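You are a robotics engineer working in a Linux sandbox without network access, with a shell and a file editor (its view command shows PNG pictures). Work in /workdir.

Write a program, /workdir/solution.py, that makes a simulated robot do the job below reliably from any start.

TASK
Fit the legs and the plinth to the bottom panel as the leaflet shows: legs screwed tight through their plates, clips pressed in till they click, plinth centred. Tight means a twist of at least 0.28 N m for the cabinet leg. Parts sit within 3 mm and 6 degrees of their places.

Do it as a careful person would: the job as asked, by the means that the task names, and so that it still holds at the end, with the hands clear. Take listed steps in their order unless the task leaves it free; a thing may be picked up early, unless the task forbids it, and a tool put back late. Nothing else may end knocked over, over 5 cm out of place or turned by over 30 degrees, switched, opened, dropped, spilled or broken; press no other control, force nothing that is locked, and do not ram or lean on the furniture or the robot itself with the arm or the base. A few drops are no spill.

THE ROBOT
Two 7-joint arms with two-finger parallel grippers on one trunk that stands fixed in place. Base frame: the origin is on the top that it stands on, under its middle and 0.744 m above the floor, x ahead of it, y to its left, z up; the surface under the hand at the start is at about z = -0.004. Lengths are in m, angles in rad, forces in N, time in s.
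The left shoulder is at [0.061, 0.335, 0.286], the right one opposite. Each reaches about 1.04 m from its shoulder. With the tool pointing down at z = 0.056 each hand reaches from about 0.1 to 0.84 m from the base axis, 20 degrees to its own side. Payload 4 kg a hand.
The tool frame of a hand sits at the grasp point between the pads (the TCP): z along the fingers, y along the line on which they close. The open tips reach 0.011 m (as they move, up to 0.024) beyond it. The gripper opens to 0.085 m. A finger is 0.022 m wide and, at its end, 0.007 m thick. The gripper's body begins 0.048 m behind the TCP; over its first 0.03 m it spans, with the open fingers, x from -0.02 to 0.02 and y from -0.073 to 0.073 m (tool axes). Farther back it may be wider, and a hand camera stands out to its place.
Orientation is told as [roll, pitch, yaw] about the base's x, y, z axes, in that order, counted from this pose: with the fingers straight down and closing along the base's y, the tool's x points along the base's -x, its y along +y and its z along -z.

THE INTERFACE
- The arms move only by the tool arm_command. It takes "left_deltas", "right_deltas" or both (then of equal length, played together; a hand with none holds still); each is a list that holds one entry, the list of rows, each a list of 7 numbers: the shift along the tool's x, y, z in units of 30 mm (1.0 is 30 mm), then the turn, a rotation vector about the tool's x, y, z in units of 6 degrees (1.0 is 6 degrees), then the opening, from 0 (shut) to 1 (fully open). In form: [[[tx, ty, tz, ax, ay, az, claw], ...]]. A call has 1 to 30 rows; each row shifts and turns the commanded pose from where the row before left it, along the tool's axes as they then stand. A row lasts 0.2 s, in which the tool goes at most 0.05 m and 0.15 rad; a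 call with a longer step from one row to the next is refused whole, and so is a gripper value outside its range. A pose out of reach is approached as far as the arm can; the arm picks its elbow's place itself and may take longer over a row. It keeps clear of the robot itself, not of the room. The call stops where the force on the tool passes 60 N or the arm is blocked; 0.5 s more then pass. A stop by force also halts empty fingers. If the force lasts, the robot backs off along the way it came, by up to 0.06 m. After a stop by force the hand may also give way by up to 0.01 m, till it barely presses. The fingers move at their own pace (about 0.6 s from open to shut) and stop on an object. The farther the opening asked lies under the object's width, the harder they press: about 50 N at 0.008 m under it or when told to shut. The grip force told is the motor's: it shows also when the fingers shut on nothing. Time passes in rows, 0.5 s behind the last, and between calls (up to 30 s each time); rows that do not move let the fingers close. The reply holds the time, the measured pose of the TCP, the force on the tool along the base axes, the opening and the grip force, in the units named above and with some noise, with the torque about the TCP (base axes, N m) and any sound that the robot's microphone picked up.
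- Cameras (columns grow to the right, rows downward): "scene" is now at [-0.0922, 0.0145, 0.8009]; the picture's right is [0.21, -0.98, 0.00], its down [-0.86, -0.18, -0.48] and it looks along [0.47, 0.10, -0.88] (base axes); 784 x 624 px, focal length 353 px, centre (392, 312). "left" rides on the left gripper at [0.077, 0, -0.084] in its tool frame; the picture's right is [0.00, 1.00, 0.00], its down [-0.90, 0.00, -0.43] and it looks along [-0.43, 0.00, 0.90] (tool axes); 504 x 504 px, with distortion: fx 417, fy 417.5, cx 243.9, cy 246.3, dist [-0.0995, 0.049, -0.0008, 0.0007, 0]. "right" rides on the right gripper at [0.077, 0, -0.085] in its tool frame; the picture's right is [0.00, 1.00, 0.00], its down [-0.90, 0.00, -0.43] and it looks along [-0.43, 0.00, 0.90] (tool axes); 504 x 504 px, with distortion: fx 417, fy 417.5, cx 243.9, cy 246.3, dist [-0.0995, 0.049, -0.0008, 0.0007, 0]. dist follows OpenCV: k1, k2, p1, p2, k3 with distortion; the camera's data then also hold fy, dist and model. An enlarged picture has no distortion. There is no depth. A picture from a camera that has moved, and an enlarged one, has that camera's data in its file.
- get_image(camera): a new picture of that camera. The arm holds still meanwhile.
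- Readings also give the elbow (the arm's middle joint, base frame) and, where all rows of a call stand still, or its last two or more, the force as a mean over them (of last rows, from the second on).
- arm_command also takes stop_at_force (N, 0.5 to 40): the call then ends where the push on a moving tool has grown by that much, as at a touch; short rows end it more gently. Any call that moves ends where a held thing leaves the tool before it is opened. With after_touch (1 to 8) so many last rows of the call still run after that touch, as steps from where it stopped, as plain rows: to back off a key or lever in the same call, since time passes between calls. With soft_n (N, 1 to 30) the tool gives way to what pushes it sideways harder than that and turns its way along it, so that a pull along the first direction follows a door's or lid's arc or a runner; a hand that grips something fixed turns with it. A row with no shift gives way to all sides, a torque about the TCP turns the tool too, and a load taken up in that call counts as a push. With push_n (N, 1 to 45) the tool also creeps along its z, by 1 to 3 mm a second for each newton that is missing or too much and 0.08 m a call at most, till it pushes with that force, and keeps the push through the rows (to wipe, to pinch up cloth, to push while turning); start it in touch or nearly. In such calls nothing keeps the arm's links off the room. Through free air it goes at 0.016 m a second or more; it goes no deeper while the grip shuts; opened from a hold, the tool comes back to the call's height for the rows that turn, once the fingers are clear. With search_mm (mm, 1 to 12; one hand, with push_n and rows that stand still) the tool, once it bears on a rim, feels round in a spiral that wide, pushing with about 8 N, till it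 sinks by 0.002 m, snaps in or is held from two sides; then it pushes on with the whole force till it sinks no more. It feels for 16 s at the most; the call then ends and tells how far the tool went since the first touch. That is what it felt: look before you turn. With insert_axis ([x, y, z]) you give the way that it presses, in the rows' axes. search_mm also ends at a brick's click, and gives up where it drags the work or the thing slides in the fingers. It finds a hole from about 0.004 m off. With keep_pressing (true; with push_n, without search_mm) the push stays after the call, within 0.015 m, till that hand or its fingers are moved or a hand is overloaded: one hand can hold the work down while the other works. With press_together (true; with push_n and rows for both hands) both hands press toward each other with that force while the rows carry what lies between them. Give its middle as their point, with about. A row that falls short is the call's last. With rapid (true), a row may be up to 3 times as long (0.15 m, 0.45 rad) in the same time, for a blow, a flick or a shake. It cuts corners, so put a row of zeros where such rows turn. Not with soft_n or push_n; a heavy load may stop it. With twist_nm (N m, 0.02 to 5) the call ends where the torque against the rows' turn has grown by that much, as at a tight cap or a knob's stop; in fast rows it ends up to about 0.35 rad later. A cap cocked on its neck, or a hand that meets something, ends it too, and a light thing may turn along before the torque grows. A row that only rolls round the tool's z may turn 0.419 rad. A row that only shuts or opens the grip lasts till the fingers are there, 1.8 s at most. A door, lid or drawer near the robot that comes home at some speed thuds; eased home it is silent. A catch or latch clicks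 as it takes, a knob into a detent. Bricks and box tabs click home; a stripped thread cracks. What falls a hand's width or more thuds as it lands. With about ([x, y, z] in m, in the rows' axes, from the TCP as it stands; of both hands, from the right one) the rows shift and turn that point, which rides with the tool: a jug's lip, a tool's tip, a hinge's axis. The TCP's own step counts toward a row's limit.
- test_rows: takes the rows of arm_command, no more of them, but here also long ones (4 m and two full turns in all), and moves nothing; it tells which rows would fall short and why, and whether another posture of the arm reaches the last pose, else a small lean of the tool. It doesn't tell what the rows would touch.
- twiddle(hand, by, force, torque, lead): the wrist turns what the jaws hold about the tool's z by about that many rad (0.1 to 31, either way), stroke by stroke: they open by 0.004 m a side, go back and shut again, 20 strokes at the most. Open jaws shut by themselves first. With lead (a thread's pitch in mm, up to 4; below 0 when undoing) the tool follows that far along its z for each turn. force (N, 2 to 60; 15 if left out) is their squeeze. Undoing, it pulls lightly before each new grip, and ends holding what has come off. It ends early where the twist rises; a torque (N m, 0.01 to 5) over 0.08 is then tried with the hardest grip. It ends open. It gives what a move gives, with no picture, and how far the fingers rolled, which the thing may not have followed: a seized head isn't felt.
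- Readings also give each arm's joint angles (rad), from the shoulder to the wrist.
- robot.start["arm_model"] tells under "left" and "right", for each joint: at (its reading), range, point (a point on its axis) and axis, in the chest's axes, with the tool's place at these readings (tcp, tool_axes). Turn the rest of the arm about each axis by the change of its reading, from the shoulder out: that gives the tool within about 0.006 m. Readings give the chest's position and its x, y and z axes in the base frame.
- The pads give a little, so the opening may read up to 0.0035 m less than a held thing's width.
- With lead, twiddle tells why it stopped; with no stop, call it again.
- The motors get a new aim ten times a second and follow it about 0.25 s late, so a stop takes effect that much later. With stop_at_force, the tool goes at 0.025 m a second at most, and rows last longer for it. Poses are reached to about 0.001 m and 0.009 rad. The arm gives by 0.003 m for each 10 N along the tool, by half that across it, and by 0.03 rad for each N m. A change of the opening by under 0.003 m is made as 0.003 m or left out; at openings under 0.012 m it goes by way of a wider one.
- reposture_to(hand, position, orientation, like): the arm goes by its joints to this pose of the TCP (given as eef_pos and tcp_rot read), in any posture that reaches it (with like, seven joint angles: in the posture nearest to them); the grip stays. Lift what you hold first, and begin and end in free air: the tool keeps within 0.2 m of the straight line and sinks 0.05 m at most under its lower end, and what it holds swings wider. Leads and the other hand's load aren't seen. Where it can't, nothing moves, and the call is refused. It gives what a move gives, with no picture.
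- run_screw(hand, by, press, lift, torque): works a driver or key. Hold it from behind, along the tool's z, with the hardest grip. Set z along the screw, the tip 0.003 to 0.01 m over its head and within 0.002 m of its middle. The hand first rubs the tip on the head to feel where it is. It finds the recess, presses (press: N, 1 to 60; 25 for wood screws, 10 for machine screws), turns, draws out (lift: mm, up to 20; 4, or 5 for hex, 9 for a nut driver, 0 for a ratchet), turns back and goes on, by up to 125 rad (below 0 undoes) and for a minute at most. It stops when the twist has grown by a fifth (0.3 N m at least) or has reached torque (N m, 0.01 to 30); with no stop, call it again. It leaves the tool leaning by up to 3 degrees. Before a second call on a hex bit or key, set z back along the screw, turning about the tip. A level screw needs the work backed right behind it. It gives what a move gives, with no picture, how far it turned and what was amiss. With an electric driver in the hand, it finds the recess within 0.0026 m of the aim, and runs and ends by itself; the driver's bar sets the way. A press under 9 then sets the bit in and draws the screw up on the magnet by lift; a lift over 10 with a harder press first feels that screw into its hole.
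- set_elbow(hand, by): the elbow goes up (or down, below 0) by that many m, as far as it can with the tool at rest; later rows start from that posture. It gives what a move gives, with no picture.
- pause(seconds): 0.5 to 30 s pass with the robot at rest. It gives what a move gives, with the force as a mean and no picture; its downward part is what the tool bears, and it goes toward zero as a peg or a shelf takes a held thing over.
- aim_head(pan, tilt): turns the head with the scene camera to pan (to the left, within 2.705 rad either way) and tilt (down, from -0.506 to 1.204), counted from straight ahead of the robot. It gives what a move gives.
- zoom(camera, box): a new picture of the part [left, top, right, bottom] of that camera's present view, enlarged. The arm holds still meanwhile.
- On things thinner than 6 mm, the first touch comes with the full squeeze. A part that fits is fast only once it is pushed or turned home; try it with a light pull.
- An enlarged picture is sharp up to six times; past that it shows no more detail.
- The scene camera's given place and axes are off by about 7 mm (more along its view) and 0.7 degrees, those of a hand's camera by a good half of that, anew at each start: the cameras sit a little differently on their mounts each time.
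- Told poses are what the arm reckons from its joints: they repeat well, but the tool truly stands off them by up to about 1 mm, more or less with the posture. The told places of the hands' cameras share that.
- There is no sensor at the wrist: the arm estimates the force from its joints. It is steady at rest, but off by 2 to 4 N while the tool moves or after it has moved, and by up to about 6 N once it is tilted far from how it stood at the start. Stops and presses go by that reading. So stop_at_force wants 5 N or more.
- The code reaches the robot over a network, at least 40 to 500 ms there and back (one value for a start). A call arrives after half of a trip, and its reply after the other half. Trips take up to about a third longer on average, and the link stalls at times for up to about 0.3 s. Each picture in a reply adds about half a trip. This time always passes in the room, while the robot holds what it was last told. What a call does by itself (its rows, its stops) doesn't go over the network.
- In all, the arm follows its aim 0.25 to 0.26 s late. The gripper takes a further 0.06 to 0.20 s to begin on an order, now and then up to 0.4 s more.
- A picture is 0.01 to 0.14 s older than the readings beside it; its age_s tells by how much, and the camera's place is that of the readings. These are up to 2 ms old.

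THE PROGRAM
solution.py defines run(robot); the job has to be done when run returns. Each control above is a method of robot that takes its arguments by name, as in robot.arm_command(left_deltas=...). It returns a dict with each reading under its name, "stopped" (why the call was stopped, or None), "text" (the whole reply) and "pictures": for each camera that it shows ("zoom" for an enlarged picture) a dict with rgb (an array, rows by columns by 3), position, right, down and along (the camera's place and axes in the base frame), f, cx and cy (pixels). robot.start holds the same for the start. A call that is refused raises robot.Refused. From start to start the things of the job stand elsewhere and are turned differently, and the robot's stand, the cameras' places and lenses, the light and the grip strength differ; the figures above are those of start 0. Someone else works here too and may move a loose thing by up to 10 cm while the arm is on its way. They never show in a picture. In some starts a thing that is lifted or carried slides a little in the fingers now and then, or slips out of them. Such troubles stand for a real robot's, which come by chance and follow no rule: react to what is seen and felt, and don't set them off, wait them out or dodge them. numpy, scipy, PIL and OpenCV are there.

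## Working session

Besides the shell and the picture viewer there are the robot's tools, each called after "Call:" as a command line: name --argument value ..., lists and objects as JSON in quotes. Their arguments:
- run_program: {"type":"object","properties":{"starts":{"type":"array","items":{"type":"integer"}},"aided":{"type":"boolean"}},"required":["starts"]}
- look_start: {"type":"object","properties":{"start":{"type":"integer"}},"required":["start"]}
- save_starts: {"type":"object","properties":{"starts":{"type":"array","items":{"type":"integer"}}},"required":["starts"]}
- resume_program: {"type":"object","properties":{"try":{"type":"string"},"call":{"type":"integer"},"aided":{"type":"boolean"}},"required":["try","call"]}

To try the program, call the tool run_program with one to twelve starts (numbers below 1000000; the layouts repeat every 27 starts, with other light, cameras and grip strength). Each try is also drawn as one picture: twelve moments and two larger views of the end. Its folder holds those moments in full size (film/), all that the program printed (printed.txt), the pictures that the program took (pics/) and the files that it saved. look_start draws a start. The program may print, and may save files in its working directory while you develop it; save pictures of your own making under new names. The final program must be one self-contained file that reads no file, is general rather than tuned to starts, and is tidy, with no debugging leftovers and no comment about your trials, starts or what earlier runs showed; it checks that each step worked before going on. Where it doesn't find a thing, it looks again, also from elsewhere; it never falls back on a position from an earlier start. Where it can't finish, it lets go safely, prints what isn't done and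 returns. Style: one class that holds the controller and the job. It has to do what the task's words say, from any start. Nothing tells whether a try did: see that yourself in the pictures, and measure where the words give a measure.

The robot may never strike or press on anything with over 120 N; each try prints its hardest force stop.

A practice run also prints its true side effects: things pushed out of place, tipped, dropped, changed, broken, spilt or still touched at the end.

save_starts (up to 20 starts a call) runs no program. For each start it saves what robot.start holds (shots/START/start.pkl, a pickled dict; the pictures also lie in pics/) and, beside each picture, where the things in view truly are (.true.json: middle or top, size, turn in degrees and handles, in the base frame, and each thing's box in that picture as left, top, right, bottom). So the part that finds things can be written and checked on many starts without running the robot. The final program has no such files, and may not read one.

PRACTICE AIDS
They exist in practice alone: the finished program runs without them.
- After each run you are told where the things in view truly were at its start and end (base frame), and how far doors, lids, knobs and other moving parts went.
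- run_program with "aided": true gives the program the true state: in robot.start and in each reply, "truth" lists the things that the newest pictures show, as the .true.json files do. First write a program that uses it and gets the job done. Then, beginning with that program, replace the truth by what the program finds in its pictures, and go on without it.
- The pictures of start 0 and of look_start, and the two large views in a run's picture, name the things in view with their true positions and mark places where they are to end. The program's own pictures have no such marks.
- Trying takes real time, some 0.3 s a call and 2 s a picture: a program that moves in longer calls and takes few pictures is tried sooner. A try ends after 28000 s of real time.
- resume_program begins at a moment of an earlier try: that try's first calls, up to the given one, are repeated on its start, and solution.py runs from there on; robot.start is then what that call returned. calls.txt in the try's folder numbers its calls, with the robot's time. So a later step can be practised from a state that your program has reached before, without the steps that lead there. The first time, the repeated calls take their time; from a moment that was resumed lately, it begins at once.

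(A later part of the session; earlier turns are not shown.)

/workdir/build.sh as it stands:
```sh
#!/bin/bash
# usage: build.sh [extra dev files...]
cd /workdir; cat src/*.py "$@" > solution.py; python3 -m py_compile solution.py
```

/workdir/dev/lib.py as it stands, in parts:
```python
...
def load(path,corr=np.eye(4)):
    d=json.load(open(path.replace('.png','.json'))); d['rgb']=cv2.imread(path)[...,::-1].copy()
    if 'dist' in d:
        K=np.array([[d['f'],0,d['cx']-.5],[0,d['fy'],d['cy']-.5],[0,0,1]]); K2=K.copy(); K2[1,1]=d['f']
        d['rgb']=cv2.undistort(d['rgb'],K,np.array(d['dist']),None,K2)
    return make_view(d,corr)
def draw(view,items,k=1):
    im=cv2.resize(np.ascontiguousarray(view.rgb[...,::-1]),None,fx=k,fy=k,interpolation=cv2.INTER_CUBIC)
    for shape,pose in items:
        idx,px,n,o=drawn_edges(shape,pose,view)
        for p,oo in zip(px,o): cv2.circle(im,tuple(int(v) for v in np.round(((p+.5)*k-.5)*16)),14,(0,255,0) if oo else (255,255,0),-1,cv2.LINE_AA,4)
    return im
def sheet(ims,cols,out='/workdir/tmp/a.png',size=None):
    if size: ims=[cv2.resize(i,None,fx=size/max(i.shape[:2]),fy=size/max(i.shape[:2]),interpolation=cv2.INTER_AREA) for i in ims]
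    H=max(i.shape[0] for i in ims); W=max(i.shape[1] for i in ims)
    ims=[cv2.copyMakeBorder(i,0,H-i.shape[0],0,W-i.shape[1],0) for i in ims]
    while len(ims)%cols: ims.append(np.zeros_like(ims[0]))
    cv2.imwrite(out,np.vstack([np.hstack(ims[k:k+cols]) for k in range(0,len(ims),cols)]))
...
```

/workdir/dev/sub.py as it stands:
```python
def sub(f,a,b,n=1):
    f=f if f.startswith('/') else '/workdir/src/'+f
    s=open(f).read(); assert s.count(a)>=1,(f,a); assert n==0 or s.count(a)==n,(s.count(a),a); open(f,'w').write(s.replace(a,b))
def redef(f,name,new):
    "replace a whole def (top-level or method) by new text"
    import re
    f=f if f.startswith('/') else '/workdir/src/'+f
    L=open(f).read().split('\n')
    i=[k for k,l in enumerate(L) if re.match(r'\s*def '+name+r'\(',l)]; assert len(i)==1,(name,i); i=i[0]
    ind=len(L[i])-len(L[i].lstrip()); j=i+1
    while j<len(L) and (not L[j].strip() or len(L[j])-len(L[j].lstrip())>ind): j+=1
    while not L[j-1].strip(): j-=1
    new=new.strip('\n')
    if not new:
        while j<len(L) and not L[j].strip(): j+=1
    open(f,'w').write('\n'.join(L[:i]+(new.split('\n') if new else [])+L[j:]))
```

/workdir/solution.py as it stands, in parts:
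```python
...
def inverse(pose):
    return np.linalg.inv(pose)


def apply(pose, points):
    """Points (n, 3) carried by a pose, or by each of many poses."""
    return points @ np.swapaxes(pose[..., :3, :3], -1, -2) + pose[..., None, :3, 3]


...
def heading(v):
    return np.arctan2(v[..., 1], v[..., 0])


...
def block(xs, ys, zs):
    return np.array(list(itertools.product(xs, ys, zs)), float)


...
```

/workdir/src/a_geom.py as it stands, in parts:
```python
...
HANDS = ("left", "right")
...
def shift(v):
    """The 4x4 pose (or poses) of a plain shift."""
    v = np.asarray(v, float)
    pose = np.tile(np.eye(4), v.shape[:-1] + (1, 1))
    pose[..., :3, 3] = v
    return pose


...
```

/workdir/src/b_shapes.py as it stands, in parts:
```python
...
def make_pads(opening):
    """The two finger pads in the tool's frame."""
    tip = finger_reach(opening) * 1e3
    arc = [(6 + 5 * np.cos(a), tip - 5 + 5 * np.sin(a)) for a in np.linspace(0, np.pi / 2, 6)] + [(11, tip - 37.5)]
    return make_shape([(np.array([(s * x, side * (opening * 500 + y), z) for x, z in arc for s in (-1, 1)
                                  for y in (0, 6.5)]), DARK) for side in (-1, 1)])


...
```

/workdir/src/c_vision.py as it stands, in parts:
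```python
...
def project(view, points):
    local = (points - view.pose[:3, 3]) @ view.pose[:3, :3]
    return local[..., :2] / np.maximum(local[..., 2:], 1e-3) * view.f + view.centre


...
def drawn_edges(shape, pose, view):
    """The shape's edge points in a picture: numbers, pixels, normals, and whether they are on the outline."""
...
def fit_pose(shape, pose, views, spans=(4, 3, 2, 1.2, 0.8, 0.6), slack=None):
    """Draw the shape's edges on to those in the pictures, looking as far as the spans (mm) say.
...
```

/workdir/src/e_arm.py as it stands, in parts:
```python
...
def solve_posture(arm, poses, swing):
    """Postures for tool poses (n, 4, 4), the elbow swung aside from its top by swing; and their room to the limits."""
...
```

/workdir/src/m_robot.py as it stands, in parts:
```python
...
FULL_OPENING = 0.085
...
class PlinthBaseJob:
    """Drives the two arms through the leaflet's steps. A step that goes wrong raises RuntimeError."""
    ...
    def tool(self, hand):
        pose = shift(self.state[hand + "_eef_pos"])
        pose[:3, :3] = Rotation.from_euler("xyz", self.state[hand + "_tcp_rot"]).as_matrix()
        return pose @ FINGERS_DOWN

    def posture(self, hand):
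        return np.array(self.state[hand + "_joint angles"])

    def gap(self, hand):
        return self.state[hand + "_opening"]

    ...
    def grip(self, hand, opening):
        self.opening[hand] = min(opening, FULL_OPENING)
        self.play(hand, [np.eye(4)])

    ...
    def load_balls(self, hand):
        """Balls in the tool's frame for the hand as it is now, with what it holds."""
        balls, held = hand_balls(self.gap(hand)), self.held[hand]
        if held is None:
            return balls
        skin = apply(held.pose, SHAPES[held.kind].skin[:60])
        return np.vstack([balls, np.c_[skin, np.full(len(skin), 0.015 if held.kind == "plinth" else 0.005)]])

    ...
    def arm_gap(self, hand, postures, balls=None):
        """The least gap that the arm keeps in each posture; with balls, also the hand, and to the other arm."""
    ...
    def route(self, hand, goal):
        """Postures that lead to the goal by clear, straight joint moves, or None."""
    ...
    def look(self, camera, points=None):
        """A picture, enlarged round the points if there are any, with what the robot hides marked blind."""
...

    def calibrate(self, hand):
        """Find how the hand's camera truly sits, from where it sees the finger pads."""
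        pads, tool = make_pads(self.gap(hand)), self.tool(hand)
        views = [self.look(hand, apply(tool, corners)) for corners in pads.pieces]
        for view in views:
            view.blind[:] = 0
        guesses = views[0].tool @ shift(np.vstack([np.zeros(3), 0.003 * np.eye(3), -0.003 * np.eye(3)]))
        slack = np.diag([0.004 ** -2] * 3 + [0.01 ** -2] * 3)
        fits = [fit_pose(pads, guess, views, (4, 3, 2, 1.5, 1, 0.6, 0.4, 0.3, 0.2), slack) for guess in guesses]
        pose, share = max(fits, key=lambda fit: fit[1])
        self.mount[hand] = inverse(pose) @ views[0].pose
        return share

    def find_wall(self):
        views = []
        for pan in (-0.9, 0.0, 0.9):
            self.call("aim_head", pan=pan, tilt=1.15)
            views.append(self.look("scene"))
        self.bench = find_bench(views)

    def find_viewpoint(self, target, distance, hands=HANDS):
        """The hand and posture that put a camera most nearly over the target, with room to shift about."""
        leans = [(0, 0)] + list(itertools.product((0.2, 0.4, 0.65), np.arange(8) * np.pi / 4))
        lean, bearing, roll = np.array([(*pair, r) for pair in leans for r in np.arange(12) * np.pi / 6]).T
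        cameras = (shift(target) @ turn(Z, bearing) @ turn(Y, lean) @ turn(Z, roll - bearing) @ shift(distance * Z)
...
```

Call:
run_program --starts '[2,0]' --aided true

```text
start 2: the program crashed; ended at 9 s after 12 calls; force stops 0; side effects: none; picture: runs/008_start2/film.png
truly, at the start (base frame, m): bottom panel middle [0.259, -0.166, 0.008], turned 71.0 degrees; leg plate middle [0.21, 0.286, 0.014], turned 20.0 degrees; leg plate middle [0.396, 0.139, 0.02], turned -81.0 degrees; leg plate middle [0.139, 0.06, 0.014], turned 176.0 degrees; leg plate middle [0.565, -0.025, 0.014], turned -1.0 degrees; plinth board middle [0.49, -0.116, 0.044], turned -75.0 degrees; cabinet leg middle [0.523, -0.327, 0.016], turned 29.0 degrees; cabinet leg middle [0.19, -0.448, 0.016], turned -4.0 degrees; cabinet leg middle [0.293, -0.552, 0.016], turned 134.0 degrees; cabinet leg middle [0.496, -0.525, 0.016], turned -30.0 degrees; plinth clip middle [0.508, 0.267, 0.009], turned -69.0 degrees; plinth clip middle [0.502, 0.104, 0.009], turned -32.0 degrees; plinth rest middle [0.49, -0.116, 0.013], turned -75.0 degrees; bush plate middle [0.448, -0.754, 0.006], turned -81.0 degrees; leg holder middle [0.396, -0.433, 0.02], turned -81.0 degrees; jig fence middle [0.54, -0.795, 0.007], turned -81.0 degrees
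truly, at the end (base frame, m): bottom panel middle [0.259, -0.166, 0.008], turned 71.0 degrees; leg plate middle [0.21, 0.286, 0.014], turned 20.0 degrees; leg plate middle [0.396, 0.139, 0.02], turned -81.0 degrees; leg plate middle [0.139, 0.06, 0.014], turned 176.0 degrees; leg plate middle [0.565, -0.025, 0.014], turned -1.0 degrees; plinth board middle [0.49, -0.116, 0.044], turned -75.0 degrees; cabinet leg middle [0.523, -0.327, 0.016], turned 29.0 degrees; cabinet leg middle [0.19, -0.448, 0.016], turned -4.0 degrees; cabinet leg middle [0.293, -0.552, 0.016], turned 134.0 degrees; cabinet leg middle [0.496, -0.525, 0.016], turned -30.0 degrees; plinth clip middle [0.508, 0.267, 0.009], turned -69.0 degrees; plinth clip middle [0.502, 0.104, 0.009], turned -32.0 degrees; bush plate middle [0.448, -0.754, 0.006], turned -81.0 degrees; plinth rest middle [0.49, -0.116, 0.013], turned -75.0 degrees; leg holder middle [0.396, -0.433, 0.02], turned -81.0 degrees; jig fence middle [0.54, -0.795, 0.007], turned -81.0 degrees
Traceback (most recent call last):
  File "solution.py", line 850, in run
    q,c=j.best_posture('left',T[None,None],j.posture('left')); log(q,c); j.go('left',q[0]); j.look('left'); j.call('aim_head',pan=-1.2,tilt=1.1); j.look('left')
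                                                                         ~~~~^^^^^^^^^^^^^
  File "solution.py", line 718, in go
    self.travel(hand, goal)
    ~~~~~~~~~~~^^^^^^^^^^^^
  File "solution.py", line 694, in travel
    raise RuntimeError(f"no clear way for the {hand} arm")
RuntimeError: no clear way for the left arm

start 0: the program ran to its end; ended at 29 s after 34 calls; force stops 0; side effects: none; picture: runs/008_start0/film.png
truly, at the start (base frame, m): bottom panel middle [0.432, 0.187, 0.004], turned -145.0 degrees; leg plate middle [0.628, 0.608, 0.01], turned 54.0 degrees; leg plate middle [0.432, 0.398, 0.01], turned 165.0 degrees; leg plate middle [0.891, 0.21, 0.01], turned -58.0 degrees; leg plate middle [0.564, 0.49, 0.01], turned 159.0 degrees; plinth board middle [0.577, 0.083, 0.04], turned -144.0 degrees; cabinet leg middle [0.325, -0.053, 0.013], turned 92.0 degrees; cabinet leg middle [0.102, -0.118, 0.013], turned 20.0 degrees; cabinet leg middle [0.024, 0.128, 0.013], turned -125.0 degrees; cabinet leg middle [0.175, 0.27, 0.013], turned 136.0 degrees; plinth clip middle [0.731, 0.118, 0.006], turned -7.0 degrees; plinth clip middle [0.55, 0.341, 0.009], turned -69.0 degrees; leaflet middle [0.381, -0.213, 0.129], turned -145.0 degrees; plate holder middle [0.687, 0.346, 0.003], turned -145.0 degrees; leg holder middle [0.186, 0.015, 0.016], turned -145.0 degrees; plinth rest middle [0.577, 0.083, 0.009], turned -144.0 degrees
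truly, at the end (base frame, m): bottom panel middle [0.432, 0.187, 0.004], turned -145.0 degrees; leg plate middle [0.628, 0.608, 0.01], turned 54.0 degrees; leg plate middle [0.432, 0.398, 0.01], turned 165.0 degrees; leg plate middle [0.891, 0.21, 0.01], turned -58.0 degrees; leg plate middle [0.564, 0.49, 0.01], turned 159.0 degrees; plinth board middle [0.577, 0.083, 0.04], turned -144.0 degrees; cabinet leg middle [0.325, -0.053, 0.013], turned 92.0 degrees; cabinet leg middle [0.102, -0.118, 0.013], turned 20.0 degrees; cabinet leg middle [0.024, 0.128, 0.013], turned -125.0 degrees; cabinet leg middle [0.175, 0.27, 0.013], turned 136.0 degrees; plinth clip middle [0.731, 0.118, 0.006], turned -7.0 degrees; plinth clip middle [0.55, 0.341, 0.009], turned -69.0 degrees; bush plate middle [-0.081, -0.17, 0.002], turned -145.0 degrees; jig fence middle [-0.078, -0.271, 0.003], turned -145.0 degrees; leg holder middle [0.186, 0.015, 0.016], turned -145.0 degrees; plate holder middle [0.687, 0.346, 0.003], turned -145.0 degrees
FAIL 0 0.45 no clear way for the right arm
FAIL -0.1 0.17 no clear way for the right arm
FAIL -0.42 0.17 no clear way for the right arm
```

```bash
cd /workdir && for d in $(ls -d runs/* | tail -2); do echo $d; grep -v "view\|arm_comm" $d/trace.txt | sed -e 's/F \[.*dq/dq/' | cut -c1-220; done
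```

```text
runs/008_start0
cal left 0.18531734111096293 p=[ 2.08  2.96 -0.49] r=[-0.23 -0.11 -0.18]
cal right 0.2123244928671958 p=[ 2.52 -0.88  0.09] r=[-0.15  0.03  0.02]
namespace(way=array([ 0.5664, -0.8241,  0.    ]), along=array([0.8241, 0.5664, 0.    ]), front=np.float64(-0.3049999999999998), back=np.float64(0.5050000000000009))
FAIL 0 0.45 no clear way for the right arm
FAIL -0.1 0.17 no clear way for the right arm
FAIL -0.42 0.17 no clear way for the right arm
   #13 t=11.6(+2.8) real 11(+1.5) reposture r p [0.0965, -0.0951, 0.3695] dq 0.61 off 0.07 q [ 0.55 -0.06 -0.07  1.95 -0.58  1.66  2.66]  
   #19 t=19.8(+5.7) real 16(+2.9) reposture l p [0.545, 0.4074, 0.4142] dq 1.64 off 0.04 q [ 0.07  0.28  0.04  1.25  0.32  1.44 -1.09]  
   #25 t=25.2(+3.0) real 20(+1.5) reposture l p [0.6412, 0.1588, 0.3976] dq 0.50 off 0.01 q [ 0.39  0.33 -0.    1.32  0.26  0.98 -0.48]  
cal left 0.5987786045674184 p=[ 3.02  3.56 -2.1 ] r=[-0.51 -0.1  -0.2 ]
cal right 0.29009683084611027 p=[ 1.94 -1.37  2.36] r=[-0.21  0.11 -0.2 ]
runs/008_start2
cal left 0.6703614300208592 p=[-2.32  0.6  -0.73] r=[ 0.1  -0.15 -0.08]
cal right 0.6972713808831676 p=[-3.06  0.58 -0.2 ] r=[ 0.33 -0.19 -0.02]
namespace(way=array([0.989 , 0.1478, 0.    ]), along=array([-0.1478,  0.989 ,  0.    ]), front=np.float64(-0.05899999999999961), back=np.float64(0.7390000000000011))
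[[ 0.4964  0.4161 -0.      1.2558 -0.2182  1.8648 -0.5181]] [1.1278]
```

```bash
cd /workdir && cat >> dev/lib.py <<'E'
def records(run):
    run=run if run.startswith('/') else '/workdir/runs/'+run
    f=open(run+'/views.pkl','rb'); out=[]
    while True:
        try: d=pickle.load(f)
        except (EOFError,pickle.UnpicklingError): return out
        d['run']=run; out.append(d)
def unpack(d):
    v=load(d['run']+'/'+d['file'])
    for a,b in d.items(): setattr(v,a,b)
    v.blind=cv2.imdecode(d['blind'],0); return v
def offline(d):
    "a job object in the state of a recorded view"
    s=int(d['run'].split('start')[-1])%27
    j=PlinthBaseJob(SimpleNamespace(start=pickle.load(open(f'/workdir/shots/{s}/start.pkl','rb'))))
    j.state.update(d['state']); j.bench=d['bench']; j.top=d['top']; j.mount=d['mount']; j.told_mount=d['told']
    j.parts=[SimpleNamespace(**p) for p in d['parts']]; j.held={h:(SimpleNamespace(**x) if x else None) for h,x in d['held'].items()}
    return j
E
cat > dev/t4.py <<'E'
exec(open('/workdir/dev/lib.py').read())
R=records('008_start0'); C=[unpack(d) for d in R if d['why']=='calibrate']
pads=make_pads(.0852); ims=[]
for k in range(0,8,2):
    views=C[k:k+2]
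    for v in views: v.blind[:]=0
    guesses = views[0].tool @ shift(np.vstack([np.zeros(3), 0.003 * np.eye(3), -0.003 * np.eye(3)]))
    slack = np.diag([0.004 ** -2] * 3 + [0.01 ** -2] * 3)
    fits = [fit_pose(pads, guess, views, (4, 3, 2, 1.5, 1, 0.6, 0.4, 0.3, 0.2), slack) for guess in guesses]
    print([round(f[1],2) for f in fits]); P=max(fits,key=lambda f:f[1])[0]
    ims+=[draw(v,[(pads,P)]) for v in views]
sheet(ims,4,size=400)
j=offline(R[6]); print(j.state)
for h in HANDS:
    T=j.tool(h); T=shift((0.35-T[2,3])*Z)@T; q=solve_posture(j.arm[h],T[None],0.)[0]; print(q,j.arm_gap(h,q),j.arm_gap(h,q,j.load_balls(h)))
E
python3 dev/t4.py
```

```text
[np.float64(0.1), np.float64(0.13), np.float64(0.14), np.float64(0.11), np.float64(0.08), np.float64(0.19), np.float64(0.11)]
[np.float64(0.12), np.float64(0.18), np.float64(0.14), np.float64(0.1), np.float64(0.21), np.float64(0.08), np.float64(0.14)]
[np.float64(0.6), np.float64(0.08), np.float64(0.08), np.float64(0.6), np.float64(0.6), np.float64(0.26), np.float64(0.34)]
[np.float64(0.25), np.float64(0.13), np.float64(0.13), np.float64(0.16), np.float64(0.21), np.float64(0.29), np.float64(0.29)]
{'stopped': None, 'text': 'clock: 0.0\nleft_eef_pos: [0.5215, 0.4071, 0.2429]\nleft_tcp_rot: [0.002, 0.0, 0.0]\nleft_force: [0.0, 0.0, 0.0]\nleft_wrist_torque: [0.0, 0.0, 0.0]\nleft_opening: 0.0852\nleft_grasp_force: 0.1\nleft_joint angles: [0.279, 0.48, 0.688, 1.536, -0.314, 1.237, -2.686]\nleft_elbow: [0.2521, 0.2821, 0.6571]\nright_eef_pos: [0.3748, -0.0308, 0.3123]\nright_tcp_rot: [0.0, 0.0, -0.002]\nright_force: [0.0, 0.0, 0.0]\nright_wrist_torque: [0.0, 0.0, 0.0]\nright_opening: 0.0852\nright_grasp_force: 0.1\nright_joint angles: [0.686, 0.311, -0.099, 1.47, 0.031, 1.363, 2.354]\nright_elbow: [0.163, -0.2529, 0.6871]\nchest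 position: [-0.0001, -0.0, 0.2859]\nchest axes: [[1.0, -0.0004, 0.0], [0.0004, 1.0, 0.0], [0.0, 0.0, 1.0]]\nhead pan, tilt: [0.209, 1.066]', 'clock': 6.4, 'left_eef_pos': [0.5214, 0.4073, 0.2429], 'left_tcp_rot': [0.002, 0.0, 0.0], 'left_force': [0.3, -0.3, 0.3], 'left_wrist_torque': [0.09, 0.04, 0.04], 'left_opening': 0.0852, 'left_grasp_force': 0.0, 'left_joint angles': [0.279, 0.48, 0.688, 1.538, -0.314, 1.236, -2.686], 'left_elbow': [0.2521, 0.2821, 0.6571], 'right_eef_pos': [0.3748, -0.0308, 0.3123], 'right_tcp_rot': [0.0, 0.0, -0.002], 'right_force': [0.1, -0.2, 0.2], 'right_wrist_torque': [0.03, 0.02, 0.02], 'right_opening': 0.0852, 'right_grasp_force': 0.0, 'right_joint angles': [0.684, 0.311, -0.099, 1.47, 0.031, 1.363, 2.354], 'right_elbow': [0.163, -0.2529, 0.6871], 'chest position': [-0.0001, -0.0, 0.2859], 'chest axes': [[1.0, -0.0004, 0.0], [0.0004, 1.0, 0.0], [0.0, 0.0, 1.0]], 'head pan, tilt': [0.209, 1.066], 'pictures': {'scene': {'position': array([-0.0922,  0.0145,  0.8009]), 'right': array([ 0.2083, -0.9781,  0.    ]), 'down': array([-0.8563, -0.1823, -0.4831]), 'along': array([ 0.4725,  0.1006, -0.8755]), 'f': 353.0, 'cx': 392.0, 'cy': 312.0, 'age_s': 0.04, 'rgb': array([[[ 41,  31,  18],
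        [ 57,  45,  35],
        [ 59,  45,  33],
        ...,
        [182, 168, 173],
        [183, 168, 173],
        [186, 172, 176]],

       [[ 52,  41,  29],
        [ 54,  41,  29],
        [ 55,  43,  30],
        ...,
        [181, 168, 172],
        [182, 168, 172],
        [181, 168, 171]],

       [[ 51,  39,  27],
        [ 52,  38,  25],
        [ 52,  40,  26],
        ...,
        [180, 167, 170],
        [177, 166, 170],
        [177, 167, 169]],

       ...,

       [[ 75,  59,  51],
        [ 77,  60,  53],
        [ 76,  61,  51],
        ...,
        [198, 179, 172],
        [196, 177, 169],
        [198, 178, 173]],

       [[ 76,  60,  52],
        [ 81,  63,  55],
        [ 79,  63,  56],
        ...,
        [195, 176, 169],
        [195, 176, 168],
        [196, 179, 171]],

       [[ 82,  64,  58],
        [ 86,  67,  60],
        [ 83,  65,  59],
        ...,
        [195, 176, 168],
        [197, 178, 169],
        [201, 181, 173]]], shape=(624, 784, 3), dtype=uint8)}, 'right': {'position': array([ 0.2988, -0.0312,  0.3965]), 'right': array([ 0.0015,  1.    , -0.0007]), 'down': array([ 0.9025, -0.0011,  0.4307]), 'along': array([ 0.4307, -0.0013, -0.9026]), 'f': 417.0, 'cx': 243.9, 'cy': 246.3, 'fy': 417.5, 'dist': array([-0.0995,  0.049 , -0.0008,  0.0007,  0.    ]), 'model': 'radial', 'age_s': 0.044, 'rgb': array([[[145, 140, 130],
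        [145, 140, 129],
        [145, 140, 129],
        ...,
        [210, 212, 206],
        [210, 212, 206],
        [212, 213, 207]],

       [[144, 138, 128],
        [145, 139, 128],
        [145, 140, 128],
        ...,
        [210, 212, 206],
        [210, 212, 206],
        [211, 213, 207]],

       [[144, 138, 128],
        [144, 139, 128],
        [145, 140, 129],
        ...,
        [211, 213, 206],
        [211, 213, 207],
        [211, 213, 207]],

       ...,

       [[ 36,  32,  26],
        [ 35,  31,  25],
        [ 34,  30,  23],
        ...,
        [ 29,  23,  19],
        [ 30,  25,  20],
        [ 30,  25,  20]],

       [[ 35,  31,  24],
        [ 35,  31,  25],
        [ 35,  31,  25],
        ...,
        [ 30,  24,  20],
        [ 30,  24,  20],
        [ 29,  24,  20]],

       [[ 35,  31,  24],
        [ 35,  32,  24],
        [ 37,  33,  26],
        ...,
        [ 30,  24,  20],
        [ 28,  23,  20],
        [ 28,  23,  19]]], shape=(504, 504, 3), dtype=uint8)}, 'left': {'position': array([0.445 , 0.4064, 0.3261]), 'right': array([0.0005, 1.    , 0.0015]), 'down': array([ 0.9021, -0.0011,  0.4315]), 'along': array([ 0.4315,  0.001 , -0.9021]), 'f': 417.0, 'cx': 243.9, 'cy': 246.3, 'fy': 417.5, 'dist': array([-0.0995,  0.049 , -0.0008,  0.0007,  0.    ]), 'model': 'radial', 'age_s': 0.037, 'rgb': array([[[221, 219, 199],
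        [222, 220, 199],
        [222, 220, 200],
        ...,
        [179, 111,  66],
        [180, 112,  67],
        [182, 113,  68]],

       [[221, 218, 199],
        [222, 219, 199],
        [221, 219, 199],
        ...,
        [180, 112,  67],
        [181, 112,  68],
        [181, 113,  68]],

       [[221, 218, 198],
        [223, 220, 201],
        [222, 219, 200],
        ...,
        [177, 110,  65],
        [179, 111,  67],
        [181, 112,  67]],

       ...,

       [[ 31,  25,  17],
        [ 31,  24,  15],
        [ 30,  24,  15],
        ...,
        [ 33,  28,  19],
        [ 35,  30,  21],
        [ 36,  30,  21]],

       [[ 32,  26,  18],
        [ 32,  26,  17],
        [ 30,  25,  16],
        ...,
        [ 34,  28,  19],
        [ 35,  29,  21],
        [ 35,  29,  21]],

       [[ 32,  27,  18],
        [ 31,  25,  17],
        [ 32,  26,  18],
        ...,
        [ 34,  30,  21],
        [ 35,  30,  21],
        [ 36,  30,  21]]], shape=(504, 504, 3), dtype=uint8)}}, 'arm_model': {'left': {'at': [0.27925, 0.48031, 0.68714, 1.53659, -0.31381, 1.23657, -2.68641], 'range': [[-3.05433, 3.05433], [-2.19911, 2.19911], [-3.05433, 3.05433], [0.03491, 2.53073], [-3.05433, 3.05433], [-2.04204, 2.04204], [-3.05433, 3.05433]], 'point': [[0.06, 0.33, -0.1283], [0.0615, 0.3352, 0.0], [0.1567, 0.3145, 0.1866], [0.2522, 0.282, 0.3713], [0.4312, 0.363, 0.3013], [0.5211, 0.407, 0.2667], [0.5213, 0.4071, 0.0993]], 'axis': [[0.0, 0.0, -1.0], [0.2756, 0.9613, 0.0], [0.4442, -0.1273, 0.8868], [-0.3277, 0.8982, 0.2931], [0.8485, 0.4162, -0.3267], [-0.4399, 0.898, 0.0015], [0.0006, 0.002, -1.0]], 'slides': [False, False, False, False, False, False, False], 'tcp': [0.5214, 0.4074, -0.0428], 'tool_axes': [[-1.0, -0.0004, -0.0006], [-0.0004, 1.0, 0.002], [0.0006, 0.002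, -1.0]]}, 'right': {'at': [0.68522, 0.31084, -0.09983, 1.46992, 0.03107, 1.36275, 2.35427], 'range': [[-3.05433, 3.05433], [-2.19911, 2.19911], [-3.05433, 3.05433], [0.03491, 2.53073], [-3.05433, 3.05433], [-2.04204, 2.04204], [-3.05433, 3.05433]], 'point': [[0.06, -0.33, -0.1283], [0.0634, -0.3342, 0.0], [0.1173, -0.2984, 0.2003], [0.1626, -0.2531, 0.4008], [0.3021, -0.1042, 0.3579], [0.3752, -0.0307, 0.3359], [0.375, -0.0306, 0.1685]], 'axis': [[0.0, 0.0, 1.0], [-0.6328, 0.7743, 0.0], [-0.2369, -0.1936, -0.9521], [-0.7032, 0.7104, 0.0305], [-0.6909, -0.6927, 0.207], [-0.7081, 0.7062, 0.0], [0.0004, 0.0003, 1.0]], 'slides': [False, False, False, False, False, False, False], 'tcp': [0.375, -0.0307, 0.0264], 'tool_axes': [[-1.0, 0.0006, 0.0004], [0.0006, 1.0, -0.0003], [-0.0004, -0.0003, -1.0]]}}}Traceback (most recent call last):
  File "/workdir/dev/t4.py", line 15, in <module>
    T=j.tool(h); T=shift((0.35-T[2,3])*Z)@T; q=solve_posture(j.arm[h],T[None],0.)[0]; print(q,j.arm_gap(h,q),j.arm_gap(h,q,j.load_balls(h)))
                                                                                              ~~~~~~~~~^^^^^
  File "/workdir/src/m_robot.py", line 122, in arm_gap
    gap = np.minimum(self.room_gap(links), ball_gap(links, column_balls(self.arm[other])))
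                     ~~~~~~~~~~~~~^^^^^^^
  File "/workdir/src/m_robot.py", line 107, in room_gap
    wall = self.bench.back - 0.015 - balls[..., :3] @ self.bench.way - balls[..., 3]
           ^^^^^^^^^^^^^^^
AttributeError: 'NoneType' object has no attribute 'back'
```

View /workdir/tmp/a.png

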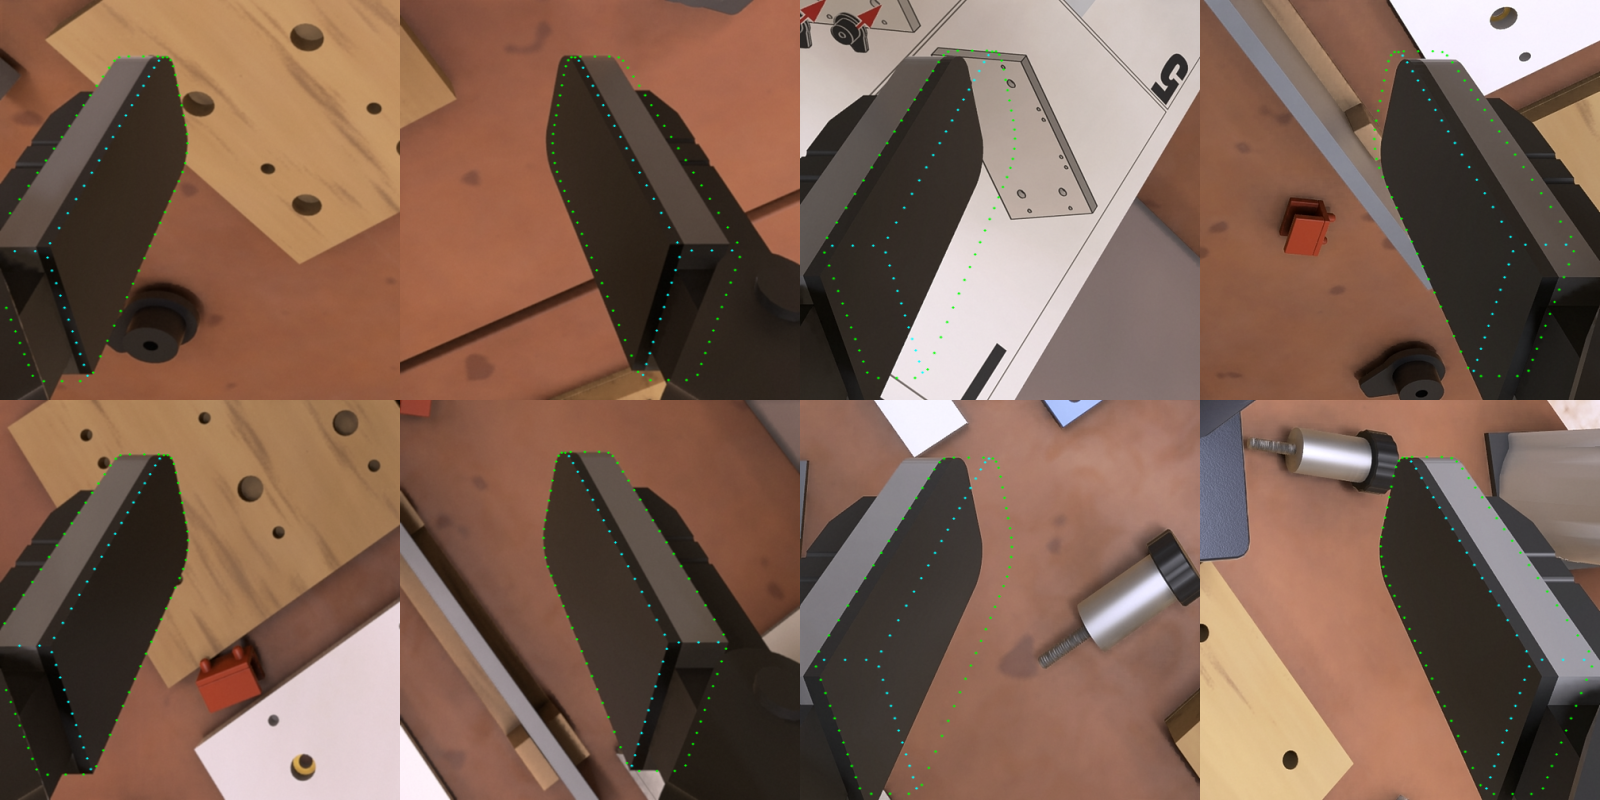

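```bash
cd /workdir
cat >> src/c_vision.py <<'E'


def edge_maps(view, zoom):
    """For eight directions, how near each pixel of the picture, scaled by zoom, is to an edge across it."""
    image = cv2.resize(view.colour, None, fx=zoom, fy=zoom, interpolation=cv2.INTER_AREA)
    across, down = (cv2.Sobel(image, cv2.CV_32F, k, 1 - k, scale=0.25) for k in (1, 0))
    cosine, sine = (across ** 2 - down ** 2).sum(2), (2 * across * down).sum(2)
    power = np.hypot(cosine, sine) + 1e-9
    maps = []
    for angle in np.arange(8) * np.pi / 4:
        agree = ((cosine * np.cos(angle) + sine * np.sin(angle)) / power).clip(0) ** 2
        spread = cv2.dilate((agree * power / (power + 0.12 ** 2)).astype(np.float32), np.ones((3, 3)))
        maps.append(cv2.GaussianBlur(spread, (0, 0), 0.8))
    return np.array(maps)


def score_shifts(maps, zoom, view, points, layers, shifts):
    """For each shift of the points, the mean of the maps' values under them."""
    pixels = (project(view, points.astype(np.float32) + shifts[:, None].astype(np.float32)) + 0.5) * zoom
    column, row = np.moveaxis(pixels.astype(int), -1, 0)
    return maps[layers, row.clip(0, maps.shape[1] - 1), column.clip(0, maps.shape[2] - 1)].mean(1)


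def direction_layers(normals):
    return np.round(heading(normals) * 8 / np.pi).astype(int) % 8


def grid(*spans, step):
    """Shifts in steps, up to each span either way."""
    return block(*[np.arange(-(span // step), span // step + 1) * step for span in spans])
E
python3 - <<'E'
exec(open('/workdir/dev/sub.py').read())
redef('m_robot.py','calibrate','''
    def calibrate(self, hand):
        """Find how the hand's camera truly sits, from where it sees the finger pads."""
        self.grip(hand, 0.06)
        pads, tool = make_pads(self.gap(hand)), self.tool(hand)
        view = self.look(hand)
        view.blind[:] = 0
        index, _, normals, _ = drawn_edges(pads, view.tool, view)
        shifts = grid(0.012, 0.012, 0.016, step=0.0012) @ view.pose[:3, :3].T
        scores = score_shifts(edge_maps(view, 0.4), 0.4, view, apply(view.tool, pads.edge[index]),
                              direction_layers(normals), shifts)
        slack = np.diag([0.004 ** -2] * 3 + [0.015 ** -2] * 3)
        fits = [fit_pose(pads, guess, [view], (2, 1.5, 1, 0.7, 0.7), slack)
                for guess in shift(shifts[np.argsort(-scores)[:8]]) @ view.tool]
        pose = max(fits, key=lambda fit: fit[1])[0]
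        self.mount[hand] = inverse(pose) @ view.pose
        views = [self.look(hand, apply(tool, corners)) for corners in pads.pieces]
        for view in views:
            view.blind[:] = 0
        pose, share = fit_pose(pads, views[0].tool, views, (0.8, 0.6, 0.4, 0.3, 0.25, 0.25), slack)
        self.mount[hand] = inverse(pose) @ views[0].pose
        self.grip(hand, FULL_OPENING)
        return share
''')
E
cat > dev/t4.py <<'E'
exec(open('/workdir/dev/lib.py').read())
R=records('008_start0')
j=offline(R[6]); j.bench=R[8]['bench']
for h in HANDS:
    T=j.tool(h); T=shift((0.35-T[2,3])*Z)@T; q=solve_posture(j.arm[h],T[None],0.)[0]; print(q,j.arm_gap(h,q),j.arm_gap(h,q,j.load_balls(h)))
    j.state[h+'_joint angles']=q[0]
b=j.bench
h,q=j.find_viewpoint(0.34*b.along+(b.back-.45)*b.way,.52); print(h,q)
way=np.linspace(j.posture(h),q,10); print(j.arm_gap(h,way,j.load_balls(h))); print(j.route(h,q))
print(j.arm['right'].sense,j.arm['left'].sense)
E
python3 dev/t4.py; grep arm_comm runs/008_start2/trace.txt | cut -c1-250
```

```text
[[-0.1647  0.3746  0.      1.2534  0.0021  1.5132 -2.9771]] [0.0222] [0.0222]
[[ 0.7598  0.2926  0.      1.3715 -0.0001  1.4775  2.3797]] [0.0245] [0.0245]
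right [ 0.8078  0.4019 -0.      1.0752 -0.3502  1.5604  1.272 ]
[0.0245 0.0242 0.0239 0.0235 0.0232 0.0229 0.0225 0.0221 0.0217 0.0213]
[array([ 0.8078,  0.4019, -0.    ,  1.0752, -0.3502,  1.5604,  1.272 ])]
[ 1.  1. -1.  1. -1.  1. -1.] [-1.  1.  1.  1.  1.  1.  1.]
   #11 t=7.7(+1.4) real 8(+0.6) arm_comma l p [0.3719, -0.0572, 0.35] F [-0.8, -1.1, 0.8] T [0.17, -0.16, 0.04] w 0.0852 0.1   
   #12 t=8.7(+1.0) real 8(+0.5) arm_comma r p [0.4232, -0.6359, 0.3504] F [0.8, 0.8, 0.0] T [-0.04, 0.11, -0.05] w 0.0852 0.0   
```

```bash
cd /workdir && ls && wc -l src/*.py dev/*.py && cat build.sh
```

```text
__pycache__
build.sh
dev
pics
runs
shots
solution.py
src
start0
tmp
tools_montage.py
   64 src/a_geom.py
  116 src/b_shapes.py
  162 src/c_vision.py
   79 src/d_room.py
  100 src/e_arm.py
  324 src/m_robot.py
   57 dev/base0.py
   30 dev/e1.py
   40 dev/e2.py
   15 dev/e3.py
   41 dev/lib.py
   10 dev/mont.py
   14 dev/ortho0.py
   16 dev/sub.py
   12 dev/t1.py
   22 dev/t2.py
   14 dev/t3.py
   10 dev/t4.py
   35 dev/trace.py
 1161 total
#!/bin/bash
# usage: build.sh [extra dev files...]
cd /workdir; cat src/*.py "$@" > solution.py; python3 -m py_compile solution.py
# Notes (dev only)
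Leaflet: 1 panel, 2 4x plates (tails outward, along panel's long axis), 3 4x legs, 4 2x clips, 5 plinth into clips.
Arms = Kinova Gen3 on table at (0.06,+-0.33); Robotiq 2F85. shots/N has start.pkl + truth for 27 layouts (23 has no truth).
```

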